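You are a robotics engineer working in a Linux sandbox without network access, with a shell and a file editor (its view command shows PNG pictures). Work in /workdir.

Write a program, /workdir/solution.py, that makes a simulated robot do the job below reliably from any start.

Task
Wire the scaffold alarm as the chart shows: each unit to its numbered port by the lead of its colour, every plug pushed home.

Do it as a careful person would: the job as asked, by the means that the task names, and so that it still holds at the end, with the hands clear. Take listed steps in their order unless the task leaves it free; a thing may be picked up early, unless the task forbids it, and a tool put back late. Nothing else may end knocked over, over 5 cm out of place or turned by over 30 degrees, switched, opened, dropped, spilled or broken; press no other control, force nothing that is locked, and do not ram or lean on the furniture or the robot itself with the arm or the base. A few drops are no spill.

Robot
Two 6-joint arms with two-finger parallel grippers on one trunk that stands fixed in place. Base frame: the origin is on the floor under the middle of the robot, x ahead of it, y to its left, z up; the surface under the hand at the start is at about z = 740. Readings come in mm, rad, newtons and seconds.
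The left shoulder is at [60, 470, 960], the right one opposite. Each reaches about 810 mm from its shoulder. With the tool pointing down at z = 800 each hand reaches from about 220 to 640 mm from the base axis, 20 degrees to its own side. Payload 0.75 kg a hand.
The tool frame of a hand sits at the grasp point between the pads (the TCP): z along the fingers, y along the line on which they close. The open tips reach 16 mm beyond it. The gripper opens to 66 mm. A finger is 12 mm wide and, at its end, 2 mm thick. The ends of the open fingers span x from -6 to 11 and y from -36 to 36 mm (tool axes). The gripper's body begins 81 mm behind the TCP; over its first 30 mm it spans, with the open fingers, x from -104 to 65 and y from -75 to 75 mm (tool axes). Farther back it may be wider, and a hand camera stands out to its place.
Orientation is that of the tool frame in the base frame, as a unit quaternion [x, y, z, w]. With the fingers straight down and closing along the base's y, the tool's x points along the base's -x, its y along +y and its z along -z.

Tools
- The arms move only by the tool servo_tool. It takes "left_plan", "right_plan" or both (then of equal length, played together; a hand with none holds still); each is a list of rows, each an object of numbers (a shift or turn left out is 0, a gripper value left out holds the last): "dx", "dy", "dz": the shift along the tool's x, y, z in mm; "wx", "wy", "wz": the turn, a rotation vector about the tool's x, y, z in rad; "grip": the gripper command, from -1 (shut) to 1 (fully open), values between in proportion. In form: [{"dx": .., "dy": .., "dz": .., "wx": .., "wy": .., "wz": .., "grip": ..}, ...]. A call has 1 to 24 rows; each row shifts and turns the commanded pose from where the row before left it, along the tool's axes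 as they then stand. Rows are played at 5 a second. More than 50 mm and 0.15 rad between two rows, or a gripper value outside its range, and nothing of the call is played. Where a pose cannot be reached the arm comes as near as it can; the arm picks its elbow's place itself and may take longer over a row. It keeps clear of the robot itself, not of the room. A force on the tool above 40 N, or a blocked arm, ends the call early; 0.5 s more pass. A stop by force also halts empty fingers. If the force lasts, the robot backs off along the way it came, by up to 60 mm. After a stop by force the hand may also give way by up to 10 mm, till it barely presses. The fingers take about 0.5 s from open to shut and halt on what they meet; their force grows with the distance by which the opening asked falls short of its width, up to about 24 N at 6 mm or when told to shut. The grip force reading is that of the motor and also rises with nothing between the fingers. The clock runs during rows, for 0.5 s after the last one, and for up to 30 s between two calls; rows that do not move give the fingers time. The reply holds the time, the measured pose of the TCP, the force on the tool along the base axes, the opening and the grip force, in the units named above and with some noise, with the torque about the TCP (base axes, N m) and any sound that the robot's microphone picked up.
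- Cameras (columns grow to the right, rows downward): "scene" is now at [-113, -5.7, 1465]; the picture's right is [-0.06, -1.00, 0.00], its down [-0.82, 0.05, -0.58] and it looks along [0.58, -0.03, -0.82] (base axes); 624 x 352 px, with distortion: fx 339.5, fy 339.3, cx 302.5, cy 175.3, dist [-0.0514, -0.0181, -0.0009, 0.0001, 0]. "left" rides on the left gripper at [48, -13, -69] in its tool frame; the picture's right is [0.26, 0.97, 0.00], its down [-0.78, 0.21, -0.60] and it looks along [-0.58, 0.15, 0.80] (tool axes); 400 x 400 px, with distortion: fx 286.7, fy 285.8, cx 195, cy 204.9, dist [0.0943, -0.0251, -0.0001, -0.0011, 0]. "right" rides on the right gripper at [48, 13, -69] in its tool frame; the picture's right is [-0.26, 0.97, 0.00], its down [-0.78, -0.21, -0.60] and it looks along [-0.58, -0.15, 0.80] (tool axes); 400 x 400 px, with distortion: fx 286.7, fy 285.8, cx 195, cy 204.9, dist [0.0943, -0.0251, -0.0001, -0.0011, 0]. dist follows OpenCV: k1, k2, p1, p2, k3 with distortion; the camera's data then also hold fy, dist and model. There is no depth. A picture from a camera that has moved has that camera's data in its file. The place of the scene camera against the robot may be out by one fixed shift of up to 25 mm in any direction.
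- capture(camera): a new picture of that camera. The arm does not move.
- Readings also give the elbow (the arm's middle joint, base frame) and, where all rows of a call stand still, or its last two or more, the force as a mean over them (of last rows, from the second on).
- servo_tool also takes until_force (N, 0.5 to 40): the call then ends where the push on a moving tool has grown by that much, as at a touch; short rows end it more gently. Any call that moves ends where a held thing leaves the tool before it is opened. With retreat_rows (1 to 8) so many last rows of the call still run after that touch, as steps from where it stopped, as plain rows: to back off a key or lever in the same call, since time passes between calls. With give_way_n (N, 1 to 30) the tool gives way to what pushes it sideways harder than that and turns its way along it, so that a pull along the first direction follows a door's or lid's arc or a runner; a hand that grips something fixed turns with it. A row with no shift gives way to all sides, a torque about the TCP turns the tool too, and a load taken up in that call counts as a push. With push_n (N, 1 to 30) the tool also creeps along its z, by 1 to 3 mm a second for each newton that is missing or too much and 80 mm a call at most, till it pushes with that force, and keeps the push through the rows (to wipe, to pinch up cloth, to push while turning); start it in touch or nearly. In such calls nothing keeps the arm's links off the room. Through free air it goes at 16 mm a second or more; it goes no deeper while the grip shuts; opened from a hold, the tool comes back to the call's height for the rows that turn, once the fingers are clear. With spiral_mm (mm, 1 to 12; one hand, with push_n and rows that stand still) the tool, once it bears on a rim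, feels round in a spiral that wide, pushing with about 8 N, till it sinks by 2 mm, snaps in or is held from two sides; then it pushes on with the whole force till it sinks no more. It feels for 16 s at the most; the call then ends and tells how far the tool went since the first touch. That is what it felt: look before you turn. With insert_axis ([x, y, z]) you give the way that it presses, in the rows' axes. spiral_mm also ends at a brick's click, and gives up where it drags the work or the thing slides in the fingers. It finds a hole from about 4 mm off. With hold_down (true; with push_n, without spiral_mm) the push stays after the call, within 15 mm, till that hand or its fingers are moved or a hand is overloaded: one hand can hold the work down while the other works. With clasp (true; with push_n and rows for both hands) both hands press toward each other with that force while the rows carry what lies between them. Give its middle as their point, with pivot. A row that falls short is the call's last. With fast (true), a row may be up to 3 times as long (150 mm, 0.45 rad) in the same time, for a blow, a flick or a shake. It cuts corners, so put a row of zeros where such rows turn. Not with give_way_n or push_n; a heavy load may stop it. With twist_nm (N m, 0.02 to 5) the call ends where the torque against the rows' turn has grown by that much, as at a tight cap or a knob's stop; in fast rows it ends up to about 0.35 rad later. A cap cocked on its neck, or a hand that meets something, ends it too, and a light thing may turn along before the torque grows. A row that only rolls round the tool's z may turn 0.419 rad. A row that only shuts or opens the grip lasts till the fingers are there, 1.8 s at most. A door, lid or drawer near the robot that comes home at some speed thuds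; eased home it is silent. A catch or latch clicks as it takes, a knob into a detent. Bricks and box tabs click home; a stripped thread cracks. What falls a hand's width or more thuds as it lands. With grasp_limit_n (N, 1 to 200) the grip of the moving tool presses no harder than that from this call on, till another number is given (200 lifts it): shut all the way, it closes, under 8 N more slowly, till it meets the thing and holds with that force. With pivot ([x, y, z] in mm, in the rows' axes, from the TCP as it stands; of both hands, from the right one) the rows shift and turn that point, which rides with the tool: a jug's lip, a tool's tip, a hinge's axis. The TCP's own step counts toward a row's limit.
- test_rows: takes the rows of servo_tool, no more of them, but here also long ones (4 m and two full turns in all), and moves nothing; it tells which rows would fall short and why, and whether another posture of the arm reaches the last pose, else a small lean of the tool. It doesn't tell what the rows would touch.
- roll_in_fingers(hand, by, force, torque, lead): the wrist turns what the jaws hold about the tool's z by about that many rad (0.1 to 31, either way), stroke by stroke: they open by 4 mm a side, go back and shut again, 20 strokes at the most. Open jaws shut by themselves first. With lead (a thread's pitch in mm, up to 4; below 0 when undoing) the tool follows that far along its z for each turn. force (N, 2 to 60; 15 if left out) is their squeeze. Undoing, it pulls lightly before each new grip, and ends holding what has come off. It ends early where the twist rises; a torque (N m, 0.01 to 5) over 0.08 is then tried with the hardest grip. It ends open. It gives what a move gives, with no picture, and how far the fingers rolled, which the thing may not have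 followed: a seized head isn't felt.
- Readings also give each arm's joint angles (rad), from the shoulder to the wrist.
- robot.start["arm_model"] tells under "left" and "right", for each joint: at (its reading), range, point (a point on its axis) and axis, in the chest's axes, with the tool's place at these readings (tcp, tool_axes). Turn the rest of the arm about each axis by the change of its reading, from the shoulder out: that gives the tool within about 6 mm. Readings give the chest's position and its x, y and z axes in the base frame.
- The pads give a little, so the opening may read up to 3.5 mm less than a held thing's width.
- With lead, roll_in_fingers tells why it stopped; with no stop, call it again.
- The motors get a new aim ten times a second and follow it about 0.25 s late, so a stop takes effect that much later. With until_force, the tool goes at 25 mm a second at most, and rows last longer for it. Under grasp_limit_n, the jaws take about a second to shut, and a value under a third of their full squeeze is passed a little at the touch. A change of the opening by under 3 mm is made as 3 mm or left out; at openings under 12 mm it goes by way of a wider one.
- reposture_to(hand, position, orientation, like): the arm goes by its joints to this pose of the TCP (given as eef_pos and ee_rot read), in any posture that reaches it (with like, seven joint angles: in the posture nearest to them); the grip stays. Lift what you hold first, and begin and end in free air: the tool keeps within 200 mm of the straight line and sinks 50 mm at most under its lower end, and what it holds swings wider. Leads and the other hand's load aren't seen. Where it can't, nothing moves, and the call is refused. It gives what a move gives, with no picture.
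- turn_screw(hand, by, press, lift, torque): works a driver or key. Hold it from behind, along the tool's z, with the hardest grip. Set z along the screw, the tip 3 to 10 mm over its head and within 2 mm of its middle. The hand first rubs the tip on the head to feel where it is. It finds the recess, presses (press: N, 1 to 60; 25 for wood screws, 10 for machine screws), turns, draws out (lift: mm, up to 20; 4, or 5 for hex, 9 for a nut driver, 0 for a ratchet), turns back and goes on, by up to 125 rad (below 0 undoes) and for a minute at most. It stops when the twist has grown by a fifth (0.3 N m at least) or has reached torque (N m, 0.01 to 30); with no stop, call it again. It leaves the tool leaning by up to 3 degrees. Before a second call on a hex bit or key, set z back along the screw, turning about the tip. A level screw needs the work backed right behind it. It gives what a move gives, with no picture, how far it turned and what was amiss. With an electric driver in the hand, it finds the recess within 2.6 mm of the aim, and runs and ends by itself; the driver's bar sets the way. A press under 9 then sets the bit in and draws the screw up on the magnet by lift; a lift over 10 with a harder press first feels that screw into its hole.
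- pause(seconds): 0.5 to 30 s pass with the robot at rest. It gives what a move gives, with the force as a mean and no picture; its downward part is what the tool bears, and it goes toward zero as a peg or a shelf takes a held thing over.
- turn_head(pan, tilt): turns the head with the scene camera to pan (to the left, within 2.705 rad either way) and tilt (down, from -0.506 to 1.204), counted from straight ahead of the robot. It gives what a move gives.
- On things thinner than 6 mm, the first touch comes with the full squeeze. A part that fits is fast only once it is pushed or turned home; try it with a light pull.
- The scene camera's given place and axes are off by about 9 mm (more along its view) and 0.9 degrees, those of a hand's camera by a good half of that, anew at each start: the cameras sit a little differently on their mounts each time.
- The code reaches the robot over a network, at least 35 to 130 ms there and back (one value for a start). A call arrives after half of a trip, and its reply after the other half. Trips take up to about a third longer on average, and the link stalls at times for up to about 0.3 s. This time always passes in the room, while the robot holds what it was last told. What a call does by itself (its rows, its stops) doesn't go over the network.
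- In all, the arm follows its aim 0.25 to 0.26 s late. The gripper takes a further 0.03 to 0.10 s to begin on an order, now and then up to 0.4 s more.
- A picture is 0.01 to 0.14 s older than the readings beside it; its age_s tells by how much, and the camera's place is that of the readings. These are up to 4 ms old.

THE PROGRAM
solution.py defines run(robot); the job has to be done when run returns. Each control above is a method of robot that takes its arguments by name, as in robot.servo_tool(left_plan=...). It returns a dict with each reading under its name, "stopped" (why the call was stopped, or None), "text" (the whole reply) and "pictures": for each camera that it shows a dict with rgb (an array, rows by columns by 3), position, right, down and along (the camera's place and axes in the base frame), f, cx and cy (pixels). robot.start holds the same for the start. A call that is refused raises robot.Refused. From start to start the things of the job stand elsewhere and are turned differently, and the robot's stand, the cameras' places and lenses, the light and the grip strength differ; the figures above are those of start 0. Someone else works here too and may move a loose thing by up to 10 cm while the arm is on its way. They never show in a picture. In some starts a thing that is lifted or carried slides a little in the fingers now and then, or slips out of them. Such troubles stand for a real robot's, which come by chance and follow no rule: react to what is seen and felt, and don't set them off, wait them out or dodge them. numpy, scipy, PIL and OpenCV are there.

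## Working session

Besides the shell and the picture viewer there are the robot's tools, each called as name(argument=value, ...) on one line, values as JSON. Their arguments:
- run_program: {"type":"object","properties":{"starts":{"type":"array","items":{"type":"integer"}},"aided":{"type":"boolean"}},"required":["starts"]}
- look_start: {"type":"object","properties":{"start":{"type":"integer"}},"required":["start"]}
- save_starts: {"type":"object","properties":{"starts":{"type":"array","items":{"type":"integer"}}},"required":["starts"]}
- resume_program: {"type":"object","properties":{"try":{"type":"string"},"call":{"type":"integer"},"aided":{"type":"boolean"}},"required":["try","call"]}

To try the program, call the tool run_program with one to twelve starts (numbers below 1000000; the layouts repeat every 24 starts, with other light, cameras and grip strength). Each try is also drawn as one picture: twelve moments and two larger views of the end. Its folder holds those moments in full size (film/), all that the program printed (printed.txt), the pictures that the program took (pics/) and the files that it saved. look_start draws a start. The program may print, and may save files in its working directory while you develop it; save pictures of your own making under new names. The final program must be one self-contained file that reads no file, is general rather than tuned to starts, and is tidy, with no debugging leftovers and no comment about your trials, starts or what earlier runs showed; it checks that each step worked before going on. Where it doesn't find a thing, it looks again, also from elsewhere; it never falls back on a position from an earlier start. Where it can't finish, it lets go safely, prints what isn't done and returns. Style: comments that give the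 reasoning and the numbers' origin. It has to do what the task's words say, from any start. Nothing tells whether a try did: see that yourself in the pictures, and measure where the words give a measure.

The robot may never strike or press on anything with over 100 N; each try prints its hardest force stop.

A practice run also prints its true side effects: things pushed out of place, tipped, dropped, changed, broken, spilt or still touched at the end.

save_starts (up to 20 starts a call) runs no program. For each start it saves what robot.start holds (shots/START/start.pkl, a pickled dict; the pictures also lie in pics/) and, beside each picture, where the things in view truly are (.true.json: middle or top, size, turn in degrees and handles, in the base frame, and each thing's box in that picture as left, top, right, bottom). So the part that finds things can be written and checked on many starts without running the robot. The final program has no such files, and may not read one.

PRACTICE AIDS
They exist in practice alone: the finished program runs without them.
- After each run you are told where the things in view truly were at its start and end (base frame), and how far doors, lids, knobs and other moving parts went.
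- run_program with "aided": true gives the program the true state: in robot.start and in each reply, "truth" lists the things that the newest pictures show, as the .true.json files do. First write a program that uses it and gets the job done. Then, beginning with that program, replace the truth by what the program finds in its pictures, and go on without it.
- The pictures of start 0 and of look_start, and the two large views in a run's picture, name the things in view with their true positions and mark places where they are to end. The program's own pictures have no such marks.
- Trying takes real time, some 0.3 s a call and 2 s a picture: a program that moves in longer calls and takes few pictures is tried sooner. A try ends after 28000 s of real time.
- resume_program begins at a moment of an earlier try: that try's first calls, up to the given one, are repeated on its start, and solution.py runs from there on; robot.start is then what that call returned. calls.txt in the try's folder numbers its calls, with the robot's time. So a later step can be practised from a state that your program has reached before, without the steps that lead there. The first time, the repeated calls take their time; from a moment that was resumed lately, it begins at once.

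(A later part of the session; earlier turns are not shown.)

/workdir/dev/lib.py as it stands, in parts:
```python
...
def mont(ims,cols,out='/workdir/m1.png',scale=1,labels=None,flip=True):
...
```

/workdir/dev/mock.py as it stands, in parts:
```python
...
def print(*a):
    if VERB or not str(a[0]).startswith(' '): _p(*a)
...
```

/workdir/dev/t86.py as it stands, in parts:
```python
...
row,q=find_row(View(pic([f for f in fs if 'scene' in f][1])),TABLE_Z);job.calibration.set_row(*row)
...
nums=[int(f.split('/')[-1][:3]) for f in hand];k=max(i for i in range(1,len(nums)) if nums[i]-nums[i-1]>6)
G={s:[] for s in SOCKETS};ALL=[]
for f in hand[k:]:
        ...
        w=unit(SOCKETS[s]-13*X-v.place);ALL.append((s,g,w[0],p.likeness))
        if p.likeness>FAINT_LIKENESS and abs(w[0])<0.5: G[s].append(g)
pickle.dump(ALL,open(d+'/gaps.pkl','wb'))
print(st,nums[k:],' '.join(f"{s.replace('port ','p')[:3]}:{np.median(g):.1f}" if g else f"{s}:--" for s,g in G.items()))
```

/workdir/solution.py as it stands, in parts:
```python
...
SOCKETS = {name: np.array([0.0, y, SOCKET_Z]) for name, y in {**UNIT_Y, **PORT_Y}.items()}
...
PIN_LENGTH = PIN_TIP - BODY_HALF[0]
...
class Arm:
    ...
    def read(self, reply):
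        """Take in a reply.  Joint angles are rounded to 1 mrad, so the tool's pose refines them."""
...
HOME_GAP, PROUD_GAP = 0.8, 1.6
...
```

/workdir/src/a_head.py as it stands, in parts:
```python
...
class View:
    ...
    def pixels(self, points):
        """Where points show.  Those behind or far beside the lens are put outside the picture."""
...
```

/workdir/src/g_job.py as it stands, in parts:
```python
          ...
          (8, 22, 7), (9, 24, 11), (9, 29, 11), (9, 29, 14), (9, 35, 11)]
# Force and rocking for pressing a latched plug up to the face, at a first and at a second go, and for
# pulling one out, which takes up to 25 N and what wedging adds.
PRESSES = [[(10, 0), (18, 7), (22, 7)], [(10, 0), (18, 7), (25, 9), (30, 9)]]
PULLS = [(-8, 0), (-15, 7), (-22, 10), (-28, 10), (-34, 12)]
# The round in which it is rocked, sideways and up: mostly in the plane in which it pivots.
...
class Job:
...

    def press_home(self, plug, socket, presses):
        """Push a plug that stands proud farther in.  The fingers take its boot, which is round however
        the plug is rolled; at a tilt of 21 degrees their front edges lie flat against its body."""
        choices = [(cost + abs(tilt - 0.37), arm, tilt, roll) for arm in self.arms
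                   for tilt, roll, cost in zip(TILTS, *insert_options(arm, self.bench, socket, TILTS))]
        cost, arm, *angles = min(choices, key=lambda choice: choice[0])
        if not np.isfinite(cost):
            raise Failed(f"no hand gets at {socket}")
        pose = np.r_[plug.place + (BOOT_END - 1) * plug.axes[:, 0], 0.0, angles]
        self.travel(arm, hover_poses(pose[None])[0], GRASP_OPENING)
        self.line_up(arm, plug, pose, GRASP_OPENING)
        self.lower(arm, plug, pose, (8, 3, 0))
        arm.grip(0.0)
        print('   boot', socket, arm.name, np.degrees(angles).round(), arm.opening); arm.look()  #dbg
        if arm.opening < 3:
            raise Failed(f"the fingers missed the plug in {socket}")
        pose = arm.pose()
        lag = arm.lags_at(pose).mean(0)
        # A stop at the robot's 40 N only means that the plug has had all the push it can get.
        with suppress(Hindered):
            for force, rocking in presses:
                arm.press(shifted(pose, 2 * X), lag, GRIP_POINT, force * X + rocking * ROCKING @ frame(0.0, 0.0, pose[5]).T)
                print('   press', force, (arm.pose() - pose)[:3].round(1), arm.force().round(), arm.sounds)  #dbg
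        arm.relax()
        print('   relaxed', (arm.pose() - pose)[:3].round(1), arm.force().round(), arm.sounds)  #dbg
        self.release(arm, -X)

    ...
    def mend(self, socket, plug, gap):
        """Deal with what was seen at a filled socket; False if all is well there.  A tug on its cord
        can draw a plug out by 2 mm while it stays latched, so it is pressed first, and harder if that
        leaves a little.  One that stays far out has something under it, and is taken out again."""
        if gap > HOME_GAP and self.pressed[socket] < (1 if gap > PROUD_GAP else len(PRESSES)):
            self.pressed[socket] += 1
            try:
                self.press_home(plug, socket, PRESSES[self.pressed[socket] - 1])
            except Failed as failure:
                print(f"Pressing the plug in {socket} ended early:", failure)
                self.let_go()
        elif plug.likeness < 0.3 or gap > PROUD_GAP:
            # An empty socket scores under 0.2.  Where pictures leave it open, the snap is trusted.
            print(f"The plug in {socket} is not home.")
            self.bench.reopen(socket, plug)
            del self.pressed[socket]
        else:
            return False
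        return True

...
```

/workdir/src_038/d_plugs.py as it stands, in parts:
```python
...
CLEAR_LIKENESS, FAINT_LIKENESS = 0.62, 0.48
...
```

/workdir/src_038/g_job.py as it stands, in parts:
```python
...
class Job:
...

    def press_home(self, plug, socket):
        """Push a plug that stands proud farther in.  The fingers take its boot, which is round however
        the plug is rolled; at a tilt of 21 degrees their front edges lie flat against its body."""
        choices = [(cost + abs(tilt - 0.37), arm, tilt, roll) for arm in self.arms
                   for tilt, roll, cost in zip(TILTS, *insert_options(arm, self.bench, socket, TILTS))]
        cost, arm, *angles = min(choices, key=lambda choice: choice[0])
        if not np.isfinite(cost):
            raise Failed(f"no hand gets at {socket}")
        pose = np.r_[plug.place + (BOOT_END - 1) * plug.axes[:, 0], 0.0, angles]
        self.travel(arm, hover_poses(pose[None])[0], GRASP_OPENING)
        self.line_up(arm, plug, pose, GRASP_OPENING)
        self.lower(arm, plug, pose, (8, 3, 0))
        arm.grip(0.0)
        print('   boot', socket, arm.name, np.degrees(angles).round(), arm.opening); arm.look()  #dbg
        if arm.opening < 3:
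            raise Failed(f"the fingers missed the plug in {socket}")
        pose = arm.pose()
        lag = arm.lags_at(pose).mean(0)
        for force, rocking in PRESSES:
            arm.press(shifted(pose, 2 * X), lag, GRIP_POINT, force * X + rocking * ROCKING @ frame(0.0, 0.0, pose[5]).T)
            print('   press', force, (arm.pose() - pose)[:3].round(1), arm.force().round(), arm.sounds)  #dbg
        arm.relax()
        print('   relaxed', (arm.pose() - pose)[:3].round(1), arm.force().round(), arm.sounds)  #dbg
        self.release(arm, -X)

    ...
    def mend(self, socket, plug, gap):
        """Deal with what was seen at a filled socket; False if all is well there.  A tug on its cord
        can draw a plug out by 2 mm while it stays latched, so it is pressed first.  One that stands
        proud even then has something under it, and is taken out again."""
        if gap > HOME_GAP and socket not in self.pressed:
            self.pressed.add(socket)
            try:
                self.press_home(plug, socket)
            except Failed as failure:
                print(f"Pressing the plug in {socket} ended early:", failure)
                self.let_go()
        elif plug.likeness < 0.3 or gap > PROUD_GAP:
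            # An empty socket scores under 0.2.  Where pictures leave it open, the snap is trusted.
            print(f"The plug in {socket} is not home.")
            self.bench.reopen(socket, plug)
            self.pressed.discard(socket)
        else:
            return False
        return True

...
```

```bash
cd /workdir && ls -d runs/04* && grep -v "inspect \(BAT\|SIR\|BEA\|KEY\|MOT\|CAM\|GAT\|LAM\|port [125678]\)" runs/042_start2401/dbg.txt | grep -v "above\|down" | cut -c1-120; diff -r src_038 src | grep -c '^[<>]'
```

```text
runs/042_start2401
[11]    inspect port 4 0.94 -0.2 0.7
[11]    inspect port 3 0.81 0.3 1.2
[13]    inspect port 4 0.96 -0.5 0.6
[13]    inspect port 3 0.8 0.3 1.4
[15]    inspect port 4 0.99 -0.4 0.8
[15]    inspect port 3 0.79 0.6 1.8
[17]    inspect port 4 0.98 -0.1 1.0
[17]    inspect port 3 0.83 0.6 1.7
[19]    inspect port 4 0.99 -0.1 1.0
[19]    inspect port 3 0.82 1.4 2.5
[31]    boot port 3 left [24.  0.] 5.2
[33]    press 10 [0.1 0.1 0.6] [-17.   5.  -3.] 
[34]    press 18 [0.6 0.3 1.4] [-24.   2.  -0.] 
[35]    press 22 [ 2.  -0.3  3. ] [-32.   8.  -2.] 
[36]    relaxed [ 1.6 -0.   2.7] [-10.   8.  -2.] 
[45]    inspect port 3 0.87 0.7 2.1
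[47]    inspect port 4 0.99 -0.3 0.8
[47]    inspect port 3 0.84 0.4 1.6
[49]    inspect port 4 0.98 -0.7 0.6
[49]    inspect port 3 0.85 0.1 1.3
[51]    inspect port 4 0.99 -0.0 1.0
[51]    inspect port 3 0.85 0.9 2.0
[53]    inspect port 4 0.97 -0.3 0.6
[53]    inspect port 3 0.86 0.5 1.5
[66]    boot port 3 left [24.  0.] 5.4
[68]    press 10 [0.1 0.3 0.3] [-16.   4.  -2.] 
[69]    press 18 [1.3 0.8 1.6] [-24.   3.  -0.] 
[70]    press 25 [2.1 0.7 1.3] [-23.  -4.  -2.] 
[71]    press 30 [3.2 0.9 1.7] [-35.   4.  -4.] 
[72]    relaxed [2.8 1.1 1.6] [-8.  7. -3.] 
[79]    inspect port 3 0.85 -0.5 0.9
[81]    inspect port 4 0.99 -0.6 0.8
[81]    inspect port 3 0.83 -1.4 0.1
[83]    inspect port 4 0.96 -0.6 0.8
[83]    inspect port 3 0.89 -1.4 -0.0
[85]    inspect port 4 1.0 -0.7 0.6
[85]    inspect port 3 0.84 -1.1 0.2
[100]    boot port 4 left [24. -6.] 5.2
[102]    press 10 [1.  0.  1.1] [-16.   6.  -2.] 
[103]    press 18 [1.1 0.  1.2] [-17.  -4.  -2.] 
[104]    press 22 [ 1.  -0.   1.5] [-27.   2.  -4.] 
[105]    relaxed [0.9 0.  1.3] [ 4. -5. -2.] 
[114]    inspect port 3 0.83 -0.4 0.8
[116]    inspect port 4 1.01 -0.9 -0.0
[116]    inspect port 3 0.84 -0.7 0.3
[119]    inspect port 4 0.95 -1.8 -0.2
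[119]    inspect port 3 0.78 -1.8 -0.2
[125] All sixteen plugs are home.
[125] cpu 13 pics 36
61
```

```bash
cd /workdir && python3 - <<'E'
def sub(f,a,b):
    s=open(f).read();assert s.count(a)==1,(f,a,s.count(a));open(f,'w').write(s.replace(a,b))
f='src/g_job.py'
sub(f,'''# Force and rocking for pressing a latched plug up to the face, at a first and at a second go, and for
# pulling one out, which takes up to 25 N and what wedging adds.
PRESSES = [[(10, 0), (18, 7), (22, 7)], [(10, 0), (18, 7), (25, 9), (30, 9)]]
''','''# Force and rocking for pressing a latched plug up to the face, and for pulling one out: either takes
# up to 25 N and what wedging adds.
PRESSES = [(10, 0), (18, 7), (25, 9), (30, 9)]
''')
sub(f,"    def press_home(self, plug, socket, presses):\n","    def press_home(self, plug, socket):\n")
sub(f,"for force, rocking in presses:","for force, rocking in PRESSES:")
sub(f,"self.press_home(plug, socket, PRESSES[self.pressed[socket] - 1])","self.press_home(plug, socket)")
sub(f,"(1 if gap > PROUD_GAP else len(PRESSES))","(1 if gap > PROUD_GAP else 2)")
sub(f,"so it is pressed first, and harder if that\n","so it is pressed first, and again if that\n")
E
./build.sh && python3 dev/lint.py; diff final_038.py solution.py; grep -n "dbg\|pickle\|open(" solution.py
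```

```text
2172 solution.py
13a14
> from contextlib import suppress
509,510c510,512
<         """Stop pressing."""
<         self.play([self.slack_aim()] * 2)
---
>         """Stop pressing.  The arm follows late, so the force may yet pass the robot's limit; that stop eases it too."""
>         with suppress(Hindered):
>             self.play([self.slack_aim()] * 2)
1511c1513
< # Force and rocking for pressing a latched plug up to the face, and for pulling one out, which takes
---
> # Force and rocking for pressing a latched plug up to the face, and for pulling one out: either takes
1513c1515
< PRESSES = [(10, 0), (18, 7), (22, 7)]
---
> PRESSES = [(10, 0), (18, 7), (25, 9), (30, 9)]
1534c1536,1537
<         self.pressed = set()
---
>         # How often the plug in each socket has been pressed, and the gaps that the last look still showed.
>         self.pressed, self.gaps = Counter(), {}
1646c1649,1650
<             # Seen along the row, a gap at the face lies across the picture.
---
>             # Seen along the row, a gap at the face lies across the picture.  From the front it is only
>             # told to 1.5 mm, so that view is kept for a plug that is hidden otherwise.
1649c1653,1654
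<                 view = self.survey(SOCKETS[socket] - 55 * X - ahead * frame(yaw)[:, 0], yaw) if socket in plugs else None
---
>                 wanted = socket in plugs and (yaw == inward or not gaps[socket])
>                 view = self.survey(SOCKETS[socket] - 55 * X - ahead * frame(yaw)[:, 0], yaw) if wanted else None
1905a1911,1915
>     def plugged(self, arm):
>         """Whether the held plug's pin is in a socket."""
>         pin = self.held.on(*arm.tool()).pin()
>         return pin[0] > 1 and any(np.linalg.norm(pin - socket) < PIN_LENGTH + 5 for socket in SOCKETS.values())
> 
1912c1922
<             if self.held.on(*arm.tool()).pin()[0] < 1:
---
>             if not self.plugged(arm):
1915c1925
<         if self.held.on(*arm.tool()).pin()[0] > 1:
---
>         if self.plugged(arm):
1980,1981c1990,1993
<         for force, rocking in PRESSES:
<             arm.press(shifted(pose, 2 * X), lag, GRIP_POINT, force * X + rocking * ROCKING @ frame(0.0, 0.0, pose[5]).T)
---
>         # A stop at the robot's 40 N only means that the plug has had all the push it can get.
>         with suppress(Hindered):
>             for force, rocking in PRESSES:
>                 arm.press(shifted(pose, 2 * X), lag, GRIP_POINT, force * X + rocking * ROCKING @ frame(0.0, 0.0, pose[5]).T)
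2006c2018
<         hand and lift it clear."""
---
>         hand and lift it clear.  A plug that is in a socket is left there."""
2009c2021
<             if self.held and arm.opening > NARROWEST_HOLD:
---
>             if self.held and arm.opening > NARROWEST_HOLD and not self.plugged(arm):
2104,2107c2116,2119
<         can draw a plug out by 2 mm while it stays latched, so it is pressed first.  One that stands
<         proud even then has something under it, and is taken out again."""
<         if gap > HOME_GAP and socket not in self.pressed:
<             self.pressed.add(socket)
---
>         can draw a plug out by 2 mm while it stays latched, so it is pressed first, and again if that
>         leaves a little.  One that stays far out has something under it, and is taken out again."""
>         if gap > HOME_GAP and self.pressed[socket] < (1 if gap > PROUD_GAP else 2):
>             self.pressed[socket] += 1
2117c2129
<             self.pressed.discard(socket)
---
>             del self.pressed[socket]
2138c2150,2152
<             if not any([self.mend(socket, *sight) for socket, sight in self.inspect().items()]):
---
>             sights = self.inspect()
>             self.gaps = {socket: gap for socket, (_, gap) in sights.items() if gap > HOME_GAP}
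>             if not any([self.mend(socket, *sight) for socket, sight in sights.items()]):
2156a2171
>     missing += [f"the last {gap:.1f} mm into {socket}" for socket, gap in job.gaps.items() if socket in job.bench.seated]
1167:    def reopen(self, socket, plug):
2128:            self.bench.reopen(socket, plug)
```

```bash
cd /workdir && python3 - <<'E'
def sub(f,a,b):
    s=open(f).read();assert s.count(a)==1,(f,a,s.count(a));open(f,'w').write(s.replace(a,b))
sub('src/g_job.py','''        """Whether the held plug's pin is in a socket."""
''','''        """Whether the held plug's pin is past the face, and within about a plug's width of a socket."""
''')
sub('src/g_job.py',"any(np.linalg.norm(pin - socket) < PIN_LENGTH + 5 for socket in SOCKETS.values())","any(np.linalg.norm((pin - socket)[1:]) < 15 for socket in SOCKETS.values())")
E
./build.sh && python3 dev/lint.py; rm -rf src_043; cp -r src src_043; cp solution.py final_043.py; md5sum solution.py
```

```text
2172 solution.py
d6cb70ecc14007ae79a3d3fb8e338783  solution.py
```

run_program(starts=[2427,2428,2430,2431,2432,2435,2438,2440,2443,2444,2446,2447])

```text
start 2427: the program ran to its end; ended at 848 s after 504 calls; force stops 0; side effects: none; picture: runs/043_start2427/film.png
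truly, at the start (base frame, mm): red lead middle [403.0, 246.0, 743.0]; red plug middle [403.0, 427.0, 746.0], turned -45.0 degrees; red plug middle [402.0, 64.0, 746.0], turned -42.0 degrees; white lead middle [287.0, 301.0, 743.0]; white plug middle [281.0, 483.0, 746.0], turned -43.0 degrees; white plug middle [293.0, 120.0, 746.0], turned -46.0 degrees; orange lead middle [452.0, 331.0, 743.0]; orange plug middle [480.0, 510.0, 746.0], turned -54.0 degrees; orange plug middle [423.0, 151.0, 746.0], turned -90.0 degrees; blue lead middle [393.0, 250.0, 745.0]; blue plug middle [350.0, 428.0, 746.0], turned 29.0 degrees; blue plug middle [449.0, 78.0, 746.0], turned -56.0 degrees; green lead middle [326.0, -171.0, 743.0]; green plug middle [326.0, 11.0, 746.0], turned -44.0 degrees; green plug middle [327.0, -352.0, 746.0], turned -48.0 degrees; purple lead middle [443.0, -187.0, 743.0]
truly, at the end (base frame, mm): red lead middle [417.0, 295.0, 758.0]; red plug middle [487.0, 435.0, 776.0], turned 93.0 degrees; red plug middle [487.0, 176.0, 776.0], turned -91.0 degrees; white lead middle [416.0, 233.0, 768.0]; white plug middle [486.0, 370.0, 777.0], turned 98.0 degrees; white plug middle [487.0, 104.0, 776.0], turned 148.0 degrees; orange lead middle [401.0, 234.0, 757.0]; orange plug middle [487.0, 305.0, 776.0], turned 90.0 degrees; orange plug middle [487.0, 140.0, 776.0], turned -113.0 degrees; blue lead middle [403.0, 128.0, 760.0]; blue plug middle [486.0, 240.0, 776.0], turned 95.0 degrees; blue plug middle [487.0, 32.0, 776.0], turned 92.0 degrees; green lead middle [400.0, -41.0, 768.0]; green plug middle [487.0, 68.0, 776.0], turned -92.0 degrees; green plug middle [487.0, -140.0, 776.0], turned 99.0 degrees; purple lead middle [407.0, -141.0,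 760.0]
All sixteen plugs are home.

start 2428: the program ran to its end; ended at 901 s after 556 calls; force stops 1, the hardest at 40 N; side effects: none; picture: runs/043_start2428/film.png
truly, at the start (base frame, mm): red lead middle [396.0, 209.0, 743.0]; red plug middle [398.0, 390.0, 746.0], turned -45.0 degrees; red plug middle [394.0, 27.0, 746.0], turned -43.0 degrees; white lead middle [290.0, 186.0, 743.0]; white plug middle [272.0, 368.0, 746.0], turned -39.0 degrees; white plug middle [308.0, 6.0, 746.0], turned -42.0 degrees; orange lead middle [462.0, 148.0, 743.0]; orange plug middle [455.0, 329.0, 746.0], turned -43.0 degrees; orange plug middle [469.0, -34.0, 746.0], turned -43.0 degrees; blue lead middle [340.0, 187.0, 743.0]; blue plug middle [330.0, 368.0, 746.0], turned -41.0 degrees; blue plug middle [350.0, 6.0, 746.0], turned -43.0 degrees; green lead middle [340.0, -277.0, 743.0]; green plug middle [336.0, -95.0, 746.0], turned -43.0 degrees; green plug middle [344.0, -459.0, 746.0], turned -47.0 degrees; purple lead middle [438.0, -203.0, 743.0]
truly, at the end (base frame, mm): red lead middle [416.0, 200.0, 759.0]; red plug middle [487.0, 335.0, 776.0], turned 93.0 degrees; red plug middle [486.0, 76.0, 777.0], turned 38.0 degrees; white lead middle [415.0, 133.0, 769.0]; white plug middle [487.0, 270.0, 776.0], turned 92.0 degrees; white plug middle [487.0, 4.0, 776.0], turned 89.0 degrees; orange lead middle [407.0, 115.0, 763.0]; orange plug middle [486.0, 205.0, 776.0], turned 90.0 degrees; orange plug middle [486.0, 40.0, 775.0], turned 113.0 degrees; blue lead middle [404.0, 30.0, 758.0]; blue plug middle [486.0, 140.0, 776.0], turned -146.0 degrees; blue plug middle [487.0, -68.0, 776.0], turned 90.0 degrees; green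 lead middle [401.0, -140.0, 766.0]; green plug middle [486.0, -32.0, 776.0], turned 95.0 degrees; green plug middle [487.0, -240.0, 776.0], turned 87.0 degrees; purple lead middle [398.0, -228.0, 757.0]
Trying again: the fingers didn't close on the black plug
Trying again: stopped in row 7 (left hand): the held thing left the tool; the commanded pose is now the measured one
All sixteen plugs are home.

start 2430: the program ran to its end; ended at 1004 s after 613 calls; force stops 2, the hardest at 40 N; side effects: none; picture: runs/043_start2430/film.png
truly, at the start (base frame, mm): red lead middle [394.0, 257.0, 743.0]; red plug middle [434.0, 435.0, 746.0], turned -42.0 degrees; red plug middle [393.0, 74.0, 746.0], turned 25.0 degrees; white lead middle [286.0, 141.0, 743.0]; white plug middle [301.0, 322.0, 746.0], turned -49.0 degrees; white plug middle [272.0, -40.0, 746.0], turned -52.0 degrees; orange lead middle [434.0, 154.0, 743.0]; orange plug middle [420.0, 335.0, 746.0], turned -48.0 degrees; orange plug middle [448.0, -28.0, 746.0], turned -41.0 degrees; blue lead middle [436.0, 173.0, 744.0]; blue plug middle [460.0, 353.0, 746.0], turned -17.0 degrees; blue plug middle [401.0, -5.0, 746.0], turned -73.0 degrees; green lead middle [353.0, -273.0, 743.0]; green plug middle [354.0, -91.0, 746.0], turned -45.0 degrees; green plug middle [352.0, -454.0, 746.0], turned -48.0 degrees; purple lead middle [466.0, -309.0, 743.0]
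truly, at the end (base frame, mm): red lead middle [415.0, 206.0, 757.0]; red plug middle [487.0, 335.0, 776.0], turned 90.0 degrees; red plug middle [487.0, 76.0, 776.0], turned 93.0 degrees; white lead middle [412.0, 135.0, 772.0]; white plug middle [486.0, 269.0, 776.0], turned 92.0 degrees; white plug middle [486.0, 4.0, 777.0], turned 79.0 degrees; orange lead middle [425.0, 110.0, 781.0]; orange plug middle [487.0, 205.0, 776.0], turned 87.0 degrees; orange plug middle [486.0, 40.0, 776.0], turned 102.0 degrees; blue lead middle [402.0, 41.0, 761.0]; blue plug middle [487.0, 140.0, 776.0], turned -93.0 degrees; blue plug middle [486.0, -67.0, 776.0], turned -89.0 degrees; green lead middle [402.0, -141.0, 764.0]; green plug middle [486.0, -32.0, 776.0], turned 104.0 degrees; green plug middle [487.0, -240.0, 776.0], turned 91.0 degrees; purple lead middle [409.0, -243.0, 758.0]
All sixteen plugs are home.

start 2431: the program ran to its end; ended at 919 s after 570 calls; force stops 0; side effects: none; picture: runs/043_start2431/film.png
truly, at the start (base frame, mm): red lead middle [419.0, 248.0, 743.0]; red plug middle [476.0, 421.0, 746.0], turned -24.0 degrees; red plug middle [385.0, 69.0, 746.0], turned -5.0 degrees; white lead middle [283.0, 279.0, 743.0]; white plug middle [279.0, 460.0, 746.0], turned -48.0 degrees; white plug middle [291.0, 97.0, 746.0], turned -52.0 degrees; orange lead middle [471.0, 154.0, 743.0]; orange plug middle [469.0, 336.0, 746.0], turned -51.0 degrees; orange plug middle [472.0, -28.0, 746.0], turned -45.0 degrees; blue lead middle [327.0, 219.0, 743.0]; blue plug middle [311.0, 400.0, 746.0], turned -41.0 degrees; blue plug middle [339.0, 38.0, 746.0], turned -48.0 degrees; green lead middle [352.0, -288.0,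 743.0]; green plug middle [352.0, -106.0, 746.0], turned -45.0 degrees; green plug middle [351.0, -469.0, 746.0], turned -48.0 degrees; purple lead middle [427.0, -242.0, 743.0]
truly, at the end (base frame, mm): red lead middle [416.0, 251.0, 756.0]; red plug middle [486.0, 384.0, 776.0], turned 94.0 degrees; red plug middle [487.0, 127.0, 776.0], turned 129.0 degrees; white lead middle [416.0, 182.0, 767.0]; white plug middle [486.0, 320.0, 776.0], turned 99.0 degrees; white plug middle [487.0, 54.0, 776.0], turned 92.0 degrees; orange lead middle [406.0, 171.0, 757.0]; orange plug middle [487.0, 255.0, 776.0], turned 79.0 degrees; orange plug middle [487.0, 90.0, 776.0], turned 15.0 degrees; blue lead middle [403.0, 81.0, 760.0]; blue plug middle [487.0, 190.0, 776.0], turned 89.0 degrees; blue plug middle [487.0, -18.0, 776.0], turned 90.0 degrees; green lead middle [403.0, -91.0, 759.0]; green plug middle [487.0, 18.0, 776.0], turned 90.0 degrees; green plug middle [487.0, -190.0, 776.0], turned 95.0 degrees; purple lead middle [397.0, -172.0, 756.0]
Trying again: the black plug sits badly in the fingers
All sixteen plugs are home.

start 2432: the program ran to its end; ended at 1107 s after 691 calls; force stops 6, the hardest at 40 N; side effects: none; picture: runs/043_start2432/film.png
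truly, at the start (base frame, mm): red lead middle [437.0, 234.0, 743.0]; red plug middle [447.0, 415.0, 746.0], turned -48.0 degrees; red plug middle [426.0, 52.0, 746.0], turned -46.0 degrees; white lead middle [336.0, 204.0, 743.0]; white plug middle [321.0, 386.0, 746.0], turned -40.0 degrees; white plug middle [351.0, 23.0, 746.0], turned -43.0 degrees; orange lead middle [511.0, 292.0, 743.0]; orange plug middle [524.0, 473.0, 746.0], turned -49.0 degrees; orange plug middle [497.0, 110.0, 746.0], turned -50.0 degrees; blue lead middle [385.0, 224.0, 743.0]; blue plug middle [374.0, 406.0, 746.0], turned -41.0 degrees; blue plug middle [395.0, 43.0, 746.0], turned -43.0 degrees; green lead middle [414.0, -306.0, 743.0]; green plug middle [406.0, -124.0, 746.0], turned -42.0 degrees; green plug middle [422.0, -488.0, 746.0], turned -45.0 degrees; purple lead middle [525.0, -171.0, 743.0]
truly, at the end (base frame, mm): red lead middle [468.0, 252.0, 758.0]; red plug middle [537.0, 385.0, 776.0], turned 90.0 degrees; red plug middle [537.0, 126.0, 776.0], turned -16.0 degrees; white lead middle [463.0, 184.0, 771.0]; white plug middle [537.0, 320.0, 776.0], turned 83.0 degrees; white plug middle [537.0, 54.0, 776.0], turned 94.0 degrees; orange lead middle [469.0, 158.0, 779.0]; orange plug middle [537.0, 255.0, 776.0], turned 87.0 degrees; orange plug middle [536.0, 90.0, 776.0], turned 89.0 degrees; blue lead middle [452.0, 81.0, 766.0]; blue plug middle [537.0, 190.0, 776.0], turned 93.0 degrees; blue plug middle [537.0, -18.0, 776.0], turned 91.0 degrees; green lead middle [455.0, -98.0, 770.0]; green plug middle [537.0, 18.0, 776.0], turned 89.0 degrees; green plug middle [537.0, -190.0, 776.0], turned 84.0 degrees; purple lead middle [484.0, -119.0, 762.0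]
Trying again: the fingers didn't close on the black plug
Trying again: stopped in row 3 (right hand): the force on the tool passed its limit at 40 N (the readings are from after the stop); the commanded pose is now the measured one
Trying again: stopped in row 6 (right hand): the force on the tool passed its limit at 40 N (the readings are from after the stop); the commanded pose is now the measured one
All sixteen plugs are home.

start 2435: the program ran to its end; ended at 951 s after 598 calls; force stops 2, the hardest at 40 N; side effects: none; picture: runs/043_start2435/film.png
truly, at the start (base frame, mm): red lead middle [442.0, 181.0, 743.0]; red plug middle [446.0, 362.0, 746.0], turned -46.0 degrees; red plug middle [438.0, -1.0, 746.0], turned -43.0 degrees; white lead middle [342.0, 215.0, 743.0]; white plug middle [345.0, 397.0, 746.0], turned -45.0 degrees; white plug middle [340.0, 34.0, 746.0], turned -49.0 degrees; orange lead middle [506.0, 196.0, 743.0]; orange plug middle [488.0, 377.0, 746.0], turned -39.0 degrees; orange plug middle [523.0, 15.0, 746.0], turned -40.0 degrees; blue lead middle [405.0, 142.0, 743.0]; blue plug middle [408.0, 324.0, 746.0], turned -45.0 degrees; blue plug middle [403.0, -39.0, 746.0], turned -47.0 degrees; green lead middle [385.0, -342.0, 743.0]; green plug middle [400.0, -161.0, 746.0], turned -41.0 degrees; green plug middle [384.0, -522.0, 746.0], turned -59.0 degrees; purple lead middle [500.0, -259.0, 743.0]
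truly, at the end (base frame, mm): red lead middle [467.0, 202.0, 755.0]; red plug middle [537.0, 335.0, 776.0], turned 90.0 degrees; red plug middle [537.0, 76.0, 776.0], turned 87.0 degrees; white lead middle [466.0, 133.0, 768.0]; white plug middle [537.0, 270.0, 776.0], turned 86.0 degrees; white plug middle [537.0, 4.0, 776.0], turned 90.0 degrees; orange lead middle [461.0, 139.0, 765.0]; orange plug middle [536.0, 205.0, 776.0], turned 80.0 degrees; orange plug middle [536.0, 40.0, 775.0], turned 94.0 degrees; blue lead middle [453.0, 32.0, 760.0]; blue plug middle [537.0, 140.0, 776.0], turned -89.0 degrees; blue plug middle [536.0, -68.0, 776.0], turned -88.0 degrees; green lead middle [452.0, -141.0, 760.0]; green plug middle [536.0, -32.0, 776.0], turned 91.0 degrees; green plug middle [537.0, -240.0, 776.0], turned 94.0 degrees; purple lead middle [459.0, -242.0, 757.0]
Trying again: the red plug sits badly in the fingers
All sixteen plugs are home.

start 2438: the program ran to its end; ended at 869 s after 535 calls; force stops 1, the hardest at 40 N; side effects: none; picture: runs/043_start2438/film.png
truly, at the start (base frame, mm): red lead middle [379.0, 215.0, 743.0]; red plug middle [384.0, 396.0, 746.0], turned -46.0 degrees; red plug middle [374.0, 33.0, 746.0], turned -44.0 degrees; white lead middle [309.0, 269.0, 743.0]; white plug middle [305.0, 451.0, 746.0], turned -44.0 degrees; white plug middle [312.0, 87.0, 746.0], turned -47.0 degrees; orange lead middle [468.0, 224.0, 743.0]; orange plug middle [475.0, 405.0, 746.0], turned -47.0 degrees; orange plug middle [462.0, 42.0, 746.0], turned -47.0 degrees; blue lead middle [342.0, 235.0, 743.0]; blue plug middle [342.0, 417.0, 746.0], turned -45.0 degrees; blue plug middle [342.0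, 53.0, 746.0], turned -47.0 degrees; green lead middle [309.0, -162.0, 743.0]; green plug middle [268.0, 16.0, 746.0], turned 32.0 degrees; green plug middle [326.0, -342.0, 746.0], turned -9.0 degrees; purple lead middle [457.0, -249.0, 743.0]
truly, at the end (base frame, mm): red lead middle [416.0, 250.0, 757.0]; red plug middle [487.0, 385.0, 776.0], turned 90.0 degrees; red plug middle [487.0, 126.0, 776.0], turned 1.0 degrees; white lead middle [416.0, 183.0, 768.0]; white plug middle [487.0, 320.0, 776.0], turned 92.0 degrees; white plug middle [487.0, 54.0, 776.0], turned 90.0 degrees; orange lead middle [405.0, 170.0, 761.0]; orange plug middle [487.0, 255.0, 776.0], turned 90.0 degrees; orange plug middle [487.0, 90.0, 776.0], turned -119.0 degrees; blue lead middle [403.0, 81.0, 758.0]; blue plug middle [487.0, 190.0, 776.0], turned 95.0 degrees; blue plug middle [487.0, -18.0, 776.0], turned 91.0 degrees; green lead middle [399.0, -91.0, 768.0]; green plug middle [487.0, 18.0, 776.0], turned 94.0 degrees; green plug middle [486.0, -190.0, 777.0], turned 64.0 degrees; purple lead middle [406.0, -190.0, 764.0]
All sixteen plugs are home.

start 2440: the program ran to its end; ended at 1715 s after 932 calls; force stops 8, the hardest at 40 N; side effects: none; picture: runs/043_start2440/film.png
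truly, at the start (base frame, mm): red lead middle [438.0, 267.0, 743.0]; red plug middle [447.0, 448.0, 746.0], turned -47.0 degrees; red plug middle [429.0, 85.0, 746.0], turned -45.0 degrees; white lead middle [372.0, 316.0, 743.0]; white plug middle [405.0, 495.0, 746.0], turned -26.0 degrees; white plug middle [358.0, 134.0, 746.0], turned -1.0 degrees; orange lead middle [488.0, 233.0, 743.0]; orange plug middle [510.0, 413.0, 746.0], turned -52.0 degrees; orange plug middle [466.0, 53.0, 746.0], turned -52.0 degrees; blue lead middle [382.0, 195.0, 743.0]; blue plug middle [397.0, 377.0, 746.0], turned -6.0 degrees; blue plug middle [358.0, 16.0, 746.0], turned -18.0 degrees; green lead middle [505.0, -320.0, 743.0]; green plug middle [520.0, -138.0, 746.0], turned -49.0 degrees; green plug middle [490.0, -500.0, 746.0], turned -52.0 degrees; purple lead middle [482.0, -251.0, 745.0]
truly, at the end (base frame, mm): red lead middle [466.0, 247.0, 758.0]; red plug middle [536.0, 385.0, 776.0], turned 95.0 degrees; red plug middle [537.0, 127.0, 776.0], turned 120.0 degrees; white lead middle [465.0, 184.0, 769.0]; white plug middle [536.0, 320.0, 777.0], turned 104.0 degrees; white plug middle [537.0, 55.0, 776.0], turned 80.0 degrees; orange lead middle [452.0, 179.0, 758.0]; orange plug middle [536.0, 255.0, 776.0], turned 90.0 degrees; orange plug middle [536.0, 90.0, 776.0], turned 95.0 degrees; blue lead middle [454.0, 81.0, 758.0]; blue plug middle [537.0, 190.0, 776.0], turned 93.0 degrees; blue plug middle [537.0, -18.0, 776.0], turned 92.0 degrees; green lead middle [485.0, -106.0, 776.0]; green plug middle [537.0, 18.0, 776.0], turned 90.0 degrees; green plug middle [537.0, -190.0, 776.0], turned -90.0 degrees; purple lead middle [468.0, -169.0, 766.0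]
Trying again: the green plug sits badly in the fingers
Trying again: the purple plug can't be taken where it lies
Trying again: the purple plug sits badly in the fingers
Trying again: the green plug is no longer where it was
Trying again: the green plug can't be taken where it lies
Trying again: no clear way for the right hand
Letting go where the hand is: no clear way for the right hand
Trying again: no clear way for the right hand
Letting go where the hand is: no clear way for the right hand
Trying again: the purple plug didn't go into CAMERA
Trying again: the green plug sits badly in the fingers
Trying again: the purple plug is no longer where it was
Trying again: the black plug sits badly in the fingers
Trying again: the green plug is no longer where it was
Trying again: stopped in row 24 (right hand): the force on the tool passed its limit at 40 N (the readings are from after the stop); the commanded pose is now the measured one
Trying again: the fingers didn't get down beside the green lead
All sixteen plugs are home.

start 2443: the program ran to its end; ended at 1156 s after 663 calls; force stops 7, the hardest at 40 N; side effects: none; picture: runs/043_start2443/film.png
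truly, at the start (base frame, mm): red lead middle [441.0, 281.0, 743.0]; red plug middle [431.0, 462.0, 746.0], turned -41.0 degrees; red plug middle [452.0, 99.0, 746.0], turned -39.0 degrees; white lead middle [340.0, 257.0, 743.0]; white plug middle [336.0, 438.0, 746.0], turned -43.0 degrees; white plug middle [345.0, 75.0, 746.0], turned -46.0 degrees; orange lead middle [504.0, 347.0, 744.0]; orange plug middle [501.0, 527.0, 746.0], turned -58.0 degrees; orange plug middle [502.0, 166.0, 747.0], turned -90.0 degrees; blue lead middle [497.0, 269.0, 744.0]; blue plug middle [501.0, 449.0, 747.0], turned -80.0 degrees; blue plug middle [491.0, 89.0, 746.0], turned -47.0 degrees; green lead middle [426.0, -256.0, 756.0]; green plug middle [403.0, -75.0, 746.0], turned 8.0 degrees; green plug middle [443.0, -438.0, 748.0], turned -171.0 degrees; purple lead middle [526.0, -227.0, 743.0]
truly, at the end (base frame, mm): red lead middle [467.0, 303.0, 757.0]; red plug middle [536.0, 435.0, 776.0], turned 91.0 degrees; red plug middle [537.0, 176.0, 776.0], turned -90.0 degrees; white lead middle [464.0, 237.0, 770.0]; white plug middle [537.0, 370.0, 776.0], turned 90.0 degrees; white plug middle [537.0, 104.0, 776.0], turned -16.0 degrees; orange lead middle [456.0, 234.0, 758.0]; orange plug middle [537.0, 305.0, 776.0], turned -92.0 degrees; orange plug middle [537.0, 140.0, 776.0], turned 90.0 degrees; blue lead middle [454.0, 133.0, 755.0]; blue plug middle [537.0, 240.0, 776.0], turned 89.0 degrees; blue plug middle [536.0, 32.0, 775.0], turned 97.0 degrees; green lead middle [491.0, -85.0, 773.0]; green plug middle [536.0, 67.0, 776.0], turned -85.0 degrees; green plug middle [537.0, -140.0, 776.0], turned -92.0 degrees; purple lead middle [461.0, -106.0,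 778.0]
Trying again: the red plug sits badly in the fingers
Trying again: the green plug is no longer where it was
Trying again: the green plug is no longer where it was
Trying again: the white plug is stuck
All sixteen plugs are home.

start 2444: the program ran to its end; ended at 1029 s after 622 calls; force stops 1, the hardest at 40 N; side effects: none; picture: runs/043_start2444/film.png
truly, at the start (base frame, mm): red lead middle [440.0, 305.0, 744.0]; red plug middle [451.0, 486.0, 746.0], turned -163.0 degrees; red plug middle [425.0, 123.0, 746.0], turned 9.0 degrees; white lead middle [344.0, 281.0, 743.0]; white plug middle [359.0, 462.0, 746.0], turned -49.0 degrees; white plug middle [329.0, 100.0, 746.0], turned -52.0 degrees; orange lead middle [498.0, 326.0, 743.0]; orange plug middle [490.0, 507.0, 746.0], turned -42.0 degrees; orange plug middle [505.0, 144.0, 746.0], turned -43.0 degrees; blue lead middle [445.0, 259.0, 744.0]; blue plug middle [412.0, 438.0, 746.0], turned 7.0 degrees; blue plug middle [477.0, 81.0, 746.0], turned -148.0 degrees; green lead middle [402.0, -234.0, 744.0]; green plug middle [400.0, -52.0, 747.0], turned -83.0 degrees; green plug middle [399.0, -416.0, 746.0], turned -53.0 degrees; purple lead middle [406.0, -135.0, 744.0]
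truly, at the end (base frame, mm): red lead middle [465.0, 298.0, 759.0]; red plug middle [536.0, 435.0, 777.0], turned 95.0 degrees; red plug middle [537.0, 176.0, 776.0], turned -91.0 degrees; white lead middle [466.0, 235.0, 769.0]; white plug middle [536.0, 370.0, 776.0], turned 94.0 degrees; white plug middle [536.0, 104.0, 777.0], turned 3.0 degrees; orange lead middle [452.0, 229.0, 759.0]; orange plug middle [537.0, 305.0, 776.0], turned 89.0 degrees; orange plug middle [537.0, 140.0, 776.0], turned 140.0 degrees; blue lead middle [452.0, 132.0, 760.0]; blue plug middle [537.0, 240.0, 776.0], turned 88.0 degrees; blue plug middle [537.0, 32.0, 776.0], turned 91.0 degrees; green lead middle [453.0, -40.0, 760.0]; green plug middle [536.0, 68.0, 776.0], turned -96.0 degrees; green plug middle [536.0, -140.0, 776.0], turned -27.0 degrees; purple lead middle [446.0, -124.0, 759.0]
Trying again: the black plug sits badly in the fingers
All sixteen plugs are home.

start 2446: the program ran to its end; ended at 961 s after 569 calls; force stops 0; side effects: none; picture: runs/043_start2446/film.png
truly, at the start (base frame, mm): red lead middle [373.0, 376.0, 743.0]; red plug middle [415.0, 553.0, 746.0], turned -51.0 degrees; red plug middle [331.0, 199.0, 746.0], turned -56.0 degrees; white lead middle [246.0, 351.0, 743.0]; white plug middle [262.0, 532.0, 746.0], turned -50.0 degrees; white plug middle [230.0, 170.0, 746.0], turned -53.0 degrees; orange lead middle [406.0, 309.0, 743.0]; orange plug middle [423.0, 490.0, 746.0], turned -43.0 degrees; orange plug middle [389.0, 128.0, 746.0], turned -51.0 degrees; blue lead middle [296.0, 393.0, 743.0]; blue plug middle [320.0, 573.0, 746.0], turned -51.0 degrees; blue plug middle [273.0, 213.0, 746.0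], turned -54.0 degrees; green lead middle [302.0, -162.0, 743.0]; green plug middle [307.0, 19.0, 746.0], turned -44.0 degrees; green plug middle [303.0, -342.0, 746.0], turned -51.0 degrees; purple lead middle [377.0, -126.0, 743.0]
truly, at the end (base frame, mm): red lead middle [369.0, 351.0, 758.0]; red plug middle [437.0, 485.0, 776.0], turned -87.0 degrees; red plug middle [437.0, 226.0, 776.0], turned -85.0 degrees; white lead middle [363.0, 283.0, 773.0]; white plug middle [436.0, 420.0, 777.0], turned 95.0 degrees; white plug middle [437.0, 154.0, 776.0], turned -100.0 degrees; orange lead middle [365.0, 261.0, 778.0]; orange plug middle [437.0, 355.0, 776.0], turned 89.0 degrees; orange plug middle [437.0, 190.0, 776.0], turned -93.0 degrees; blue lead middle [351.0, 182.0, 767.0]; blue plug middle [437.0, 290.0, 776.0], turned 93.0 degrees; blue plug middle [436.0, 82.0, 776.0], turned 34.0 degrees; green lead middle [353.0, 8.0, 759.0]; green plug middle [437.0, 118.0, 776.0], turned -30.0 degrees; green plug middle [437.0, -90.0, 776.0], turned -118.0 degrees; purple lead middle [347.0, -74.0, 758.0]
Trying again: stopped in row 17 (right hand): the held thing left the tool; the commanded pose is now the measured one
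All sixteen plugs are home.

start 2447: the program ran to its end; ended at 892 s after 561 calls; force stops 0; side effects: none; picture: runs/043_start2447/film.png
truly, at the start (base frame, mm): red lead middle [344.0, 321.0, 743.0]; red plug middle [338.0, 502.0, 747.0], turned -89.0 degrees; red plug middle [349.0, 140.0, 746.0], turned -40.0 degrees; white lead middle [242.0, 327.0, 743.0]; white plug middle [239.0, 509.0, 746.0], turned -42.0 degrees; white plug middle [244.0, 145.0, 746.0], turned -48.0 degrees; orange lead middle [407.0, 329.0, 743.0]; orange plug middle [424.0, 510.0, 746.0], turned -50.0 degrees; orange plug middle [391.0, 148.0, 746.0], turned -51.0 degrees; blue lead middle [313.0, 394.0, 743.0]; blue plug middle [360.0, 571.0, 746.0], turned -9.0 degrees; blue plug middle [266.0, 219.0, 746.0], turned -55.0 degrees; green lead middle [361.0, -203.0, 744.0]; green plug middle [294.0, -35.0, 746.0], turned 20.0 degrees; green plug middle [402.0, -378.0, 746.0], turned -149.0 degrees; purple lead middle [405.0, -111.0, 743.0]
truly, at the end (base frame, mm): red lead middle [366.0, 347.0, 759.0]; red plug middle [437.0, 485.0, 776.0], turned -89.0 degrees; red plug middle [436.0, 226.0, 776.0], turned -88.0 degrees; white lead middle [366.0, 283.0, 767.0]; white plug middle [436.0, 420.0, 777.0], turned 97.0 degrees; white plug middle [437.0, 154.0, 776.0], turned -83.0 degrees; orange lead middle [352.0, 282.0, 757.0]; orange plug middle [437.0, 355.0, 776.0], turned 88.0 degrees; orange plug middle [436.0, 190.0, 776.0], turned -93.0 degrees; blue lead middle [352.0, 181.0, 762.0]; blue plug middle [436.0, 290.0, 777.0], turned 97.0 degrees; blue plug middle [437.0, 82.0, 776.0], turned 108.0 degrees; green lead middle [354.0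, 10.0, 758.0]; green plug middle [436.0, 118.0, 776.0], turned 92.0 degrees; green plug middle [436.0, -90.0, 777.0], turned -34.0 degrees; purple lead middle [357.0, -92.0, 763.0]
Trying again: the fingers didn't get down beside the green lead
Trying again: the fingers didn't get down beside the green lead
All sixteen plugs are home.
```

save_starts(starts=[2427,2428,2430,2431,2432,2435,2438,2440,2443,2444,2446,2447])

```text
shots/2427: start.pkl, pics/000_scene.true.json, pics/000_right.true.json, pics/000_left.true.json
shots/2428: start.pkl, pics/000_scene.true.json, pics/000_right.true.json, pics/000_left.true.json
shots/2430: start.pkl, pics/000_scene.true.json, pics/000_right.true.json, pics/000_left.true.json
shots/2431: start.pkl, pics/000_scene.true.json, pics/000_right.true.json, pics/000_left.true.json
shots/2432: start.pkl, pics/000_scene.true.json, pics/000_right.true.json, pics/000_left.true.json
shots/2435: start.pkl, pics/000_scene.true.json, pics/000_right.true.json, pics/000_left.true.json
shots/2438: start.pkl, pics/000_scene.true.json, pics/000_right.true.json, pics/000_left.true.json
shots/2440: start.pkl, pics/000_scene.true.json, pics/000_right.true.json, pics/000_left.true.json
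shots/2443: start.pkl, pics/000_scene.true.json, pics/000_right.true.json, pics/000_left.true.json
shots/2444: start.pkl, pics/000_scene.true.json, pics/000_right.true.json, pics/000_left.true.json
shots/2446: start.pkl, pics/000_scene.true.json, pics/000_right.true.json, pics/000_left.true.json
shots/2447: start.pkl, pics/000_scene.true.json, pics/000_right.true.json, pics/000_left.true.json
```

```bash
cd /workdir && python3 - <<'E'
s=open('dev/t86.py').read()
s=s.replace("G={s:[] for s in SOCKETS};ALL=[]","G={s:[] for s in SOCKETS};ALL=[];best={}")
s=s.replace("        if p.likeness>FAINT_LIKENESS and abs(w[0])<0.5: G[s].append(g)\n","        if p.likeness>FAINT_LIKENESS and abs(w[0])<0.5: G[s].append(g)\n        c=np.linalg.norm(v.place-SOCKETS[s])+200*abs(w[0])\n        if s not in best or c<best[s][0]: best[s]=(c,v)\n")
s+='''ims=[]
for s in ['port 6','port 7','port 8','CAMERA','GATE','LAMP']:
    v=best[s][1];q=v.pixels(SOCKETS[s]-10*X);k=30*v.focal[0]/np.linalg.norm(v.place-SOCKETS[s])
    M=np.array([[70/k,0,70-q[0]*70/k],[0,70/k,70-q[1]*70/k]])
    ims.append(cv2.warpAffine(np.float32(255*(np.clip(v.rgb,0,255)/255.)**0.75),M,(140,140),flags=cv2.INTER_CUBIC))
mont(ims,6,out=d+'/six.png',labels=[st+' '+s for s in ['port 6','port 7','port 8','CAMERA','GATE','LAMP']])
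'''
open('dev/t87.py','w').write(s)
E
```

```text
(no output)
```

```bash
cd /workdir && echo 2427 2428 2430 2431 2432 2435 2438 2440 2443 2444 2446 2447 | tr ' ' '\n' | OMP_NUM_THREADS=1 xargs -P2 -I{} python3 dev/t87.py runs/043_start{} {} 0 2>&1 | sort; python3 - <<'E'
import cv2,glob,numpy as np
I=[cv2.imread(f) for f in sorted(glob.glob('/workdir/runs/043_start*/six.png'))];print(len(I))
cv2.imwrite('/workdir/m1.png',np.hstack([np.vstack(I[:6]),np.vstack(I[6:])]))
E
```

```text
2427 [538, 541, 543, 546, 549, 551, 553] BAT:-0.8 SIR:-0.0 BEA:0.2 KEY:-0.2 MOT:-0.1 CAM:-0.0 GAT:-0.1 LAM:-0.0 p1:0.1 p2:-0.1 p3:-0.0 p4:0.3 p5:0.2 p6:-0.1 p7:-0.0 p8:0.5
2428 [595, 597, 599, 601, 604, 606] BAT:-0.1 SIR:-0.1 BEA:0.0 KEY:-0.0 MOT:-0.1 CAM:-0.3 GAT:-0.1 LAM:0.5 p1:-0.2 p2:1.1 p3:-0.1 p4:0.1 p5:-0.1 p6:0.0 p7:0.4 p8:0.5
2430 [656, 658, 661, 663, 665, 667] BAT:-0.3 SIR:-0.2 BEA:0.1 KEY:0.0 MOT:-0.1 CAM:-0.3 GAT:0.6 LAM:-0.7 p1:0.2 p2:0.2 p3:-0.1 p4:-0.2 p5:0.4 p6:-0.2 p7:-0.1 p8:0.1
2431 [609, 611, 613, 615, 618, 620, 622] BAT:-0.4 SIR:0.0 BEA:-0.0 KEY:-0.4 MOT:-0.1 CAM:-0.1 GAT:0.2 LAM:-0.3 p1:-0.1 p2:-0.3 p3:0.1 p4:-0.1 p5:0.1 p6:0.0 p7:0.3 p8:-0.0
2432 [736, 738, 740, 742, 745, 747] BAT:-0.7 SIR:0.2 BEA:0.1 KEY:-0.2 MOT:-0.1 CAM:-0.4 GAT:-0.2 LAM:0.5 p1:0.1 p2:0.0 p3:-0.4 p4:-0.2 p5:-0.1 p6:0.6 p7:0.3 p8:0.2
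2435 [635, 637, 640, 642, 645, 647, 649] BAT:-0.4 SIR:-0.3 BEA:0.2 KEY:-0.4 MOT:0.0 CAM:-0.1 GAT:-0.1 LAM:-0.0 p1:-0.0 p2:0.7 p3:-0.7 p4:0.4 p5:0.1 p6:-0.3 p7:-0.2 p8:0.2
2438 [577, 579, 581, 584, 586] BAT:-0.7 SIR:-0.0 BEA:0.2 KEY:-0.1 MOT:-0.1 CAM:0.3 GAT:-0.4 LAM:-0.3 p1:0.2 p2:0.2 p3:-0.3 p4:-0.1 p5:-0.2 p6:-0.4 p7:0.1 p8:0.2
2440 [983, 985, 987, 989, 992, 994] BAT:-0.1 SIR:0.3 BEA:-0.1 KEY:-0.2 MOT:-0.4 CAM:-0.2 GAT:0.5 LAM:-0.0 p1:-0.2 p2:0.2 p3:-0.1 p4:-0.1 p5:-0.0 p6:-0.1 p7:0.3 p8:0.2
2443 [709, 711, 713, 716, 718] BAT:-0.1 SIR:0.2 BEA:-0.0 KEY:0.0 MOT:-0.0 CAM:0.2 GAT:-0.3 LAM:0.2 p1:-0.5 p2:-0.2 p3:-0.3 p4:-0.0 p5:0.3 p6:-0.4 p7:0.5 p8:0.3
2444 [666, 668, 670, 673, 676, 678] BAT:-0.4 SIR:0.3 BEA:-0.1 KEY:-0.2 MOT:0.1 CAM:-0.2 GAT:-0.3 LAM:0.2 p1:0.0 p2:-0.0 p3:0.3 p4:0.3 p5:-0.1 p6:0.2 p7:-0.2 p8:0.4
2446 [610, 612, 614, 616, 619, 621] BAT:-0.3 SIR:0.2 BEA:-0.1 KEY:-0.5 MOT:-0.2 CAM:-0.4 GAT:-0.0 LAM:0.0 p1:-0.3 p2:-0.1 p3:-0.2 p4:0.1 p5:0.1 p6:0.1 p7:0.0 p8:0.5
2447 [598, 600, 602, 606, 608, 610] BAT:-0.7 SIR:0.0 BEA:-0.1 KEY:-0.0 MOT:-0.5 CAM:-0.1 GAT:0.5 LAM:-0.2 p1:-0.3 p2:-0.0 p3:-0.0 p4:0.2 p5:-0.0 p6:0.6 p7:0.2 p8:0.2
12
```

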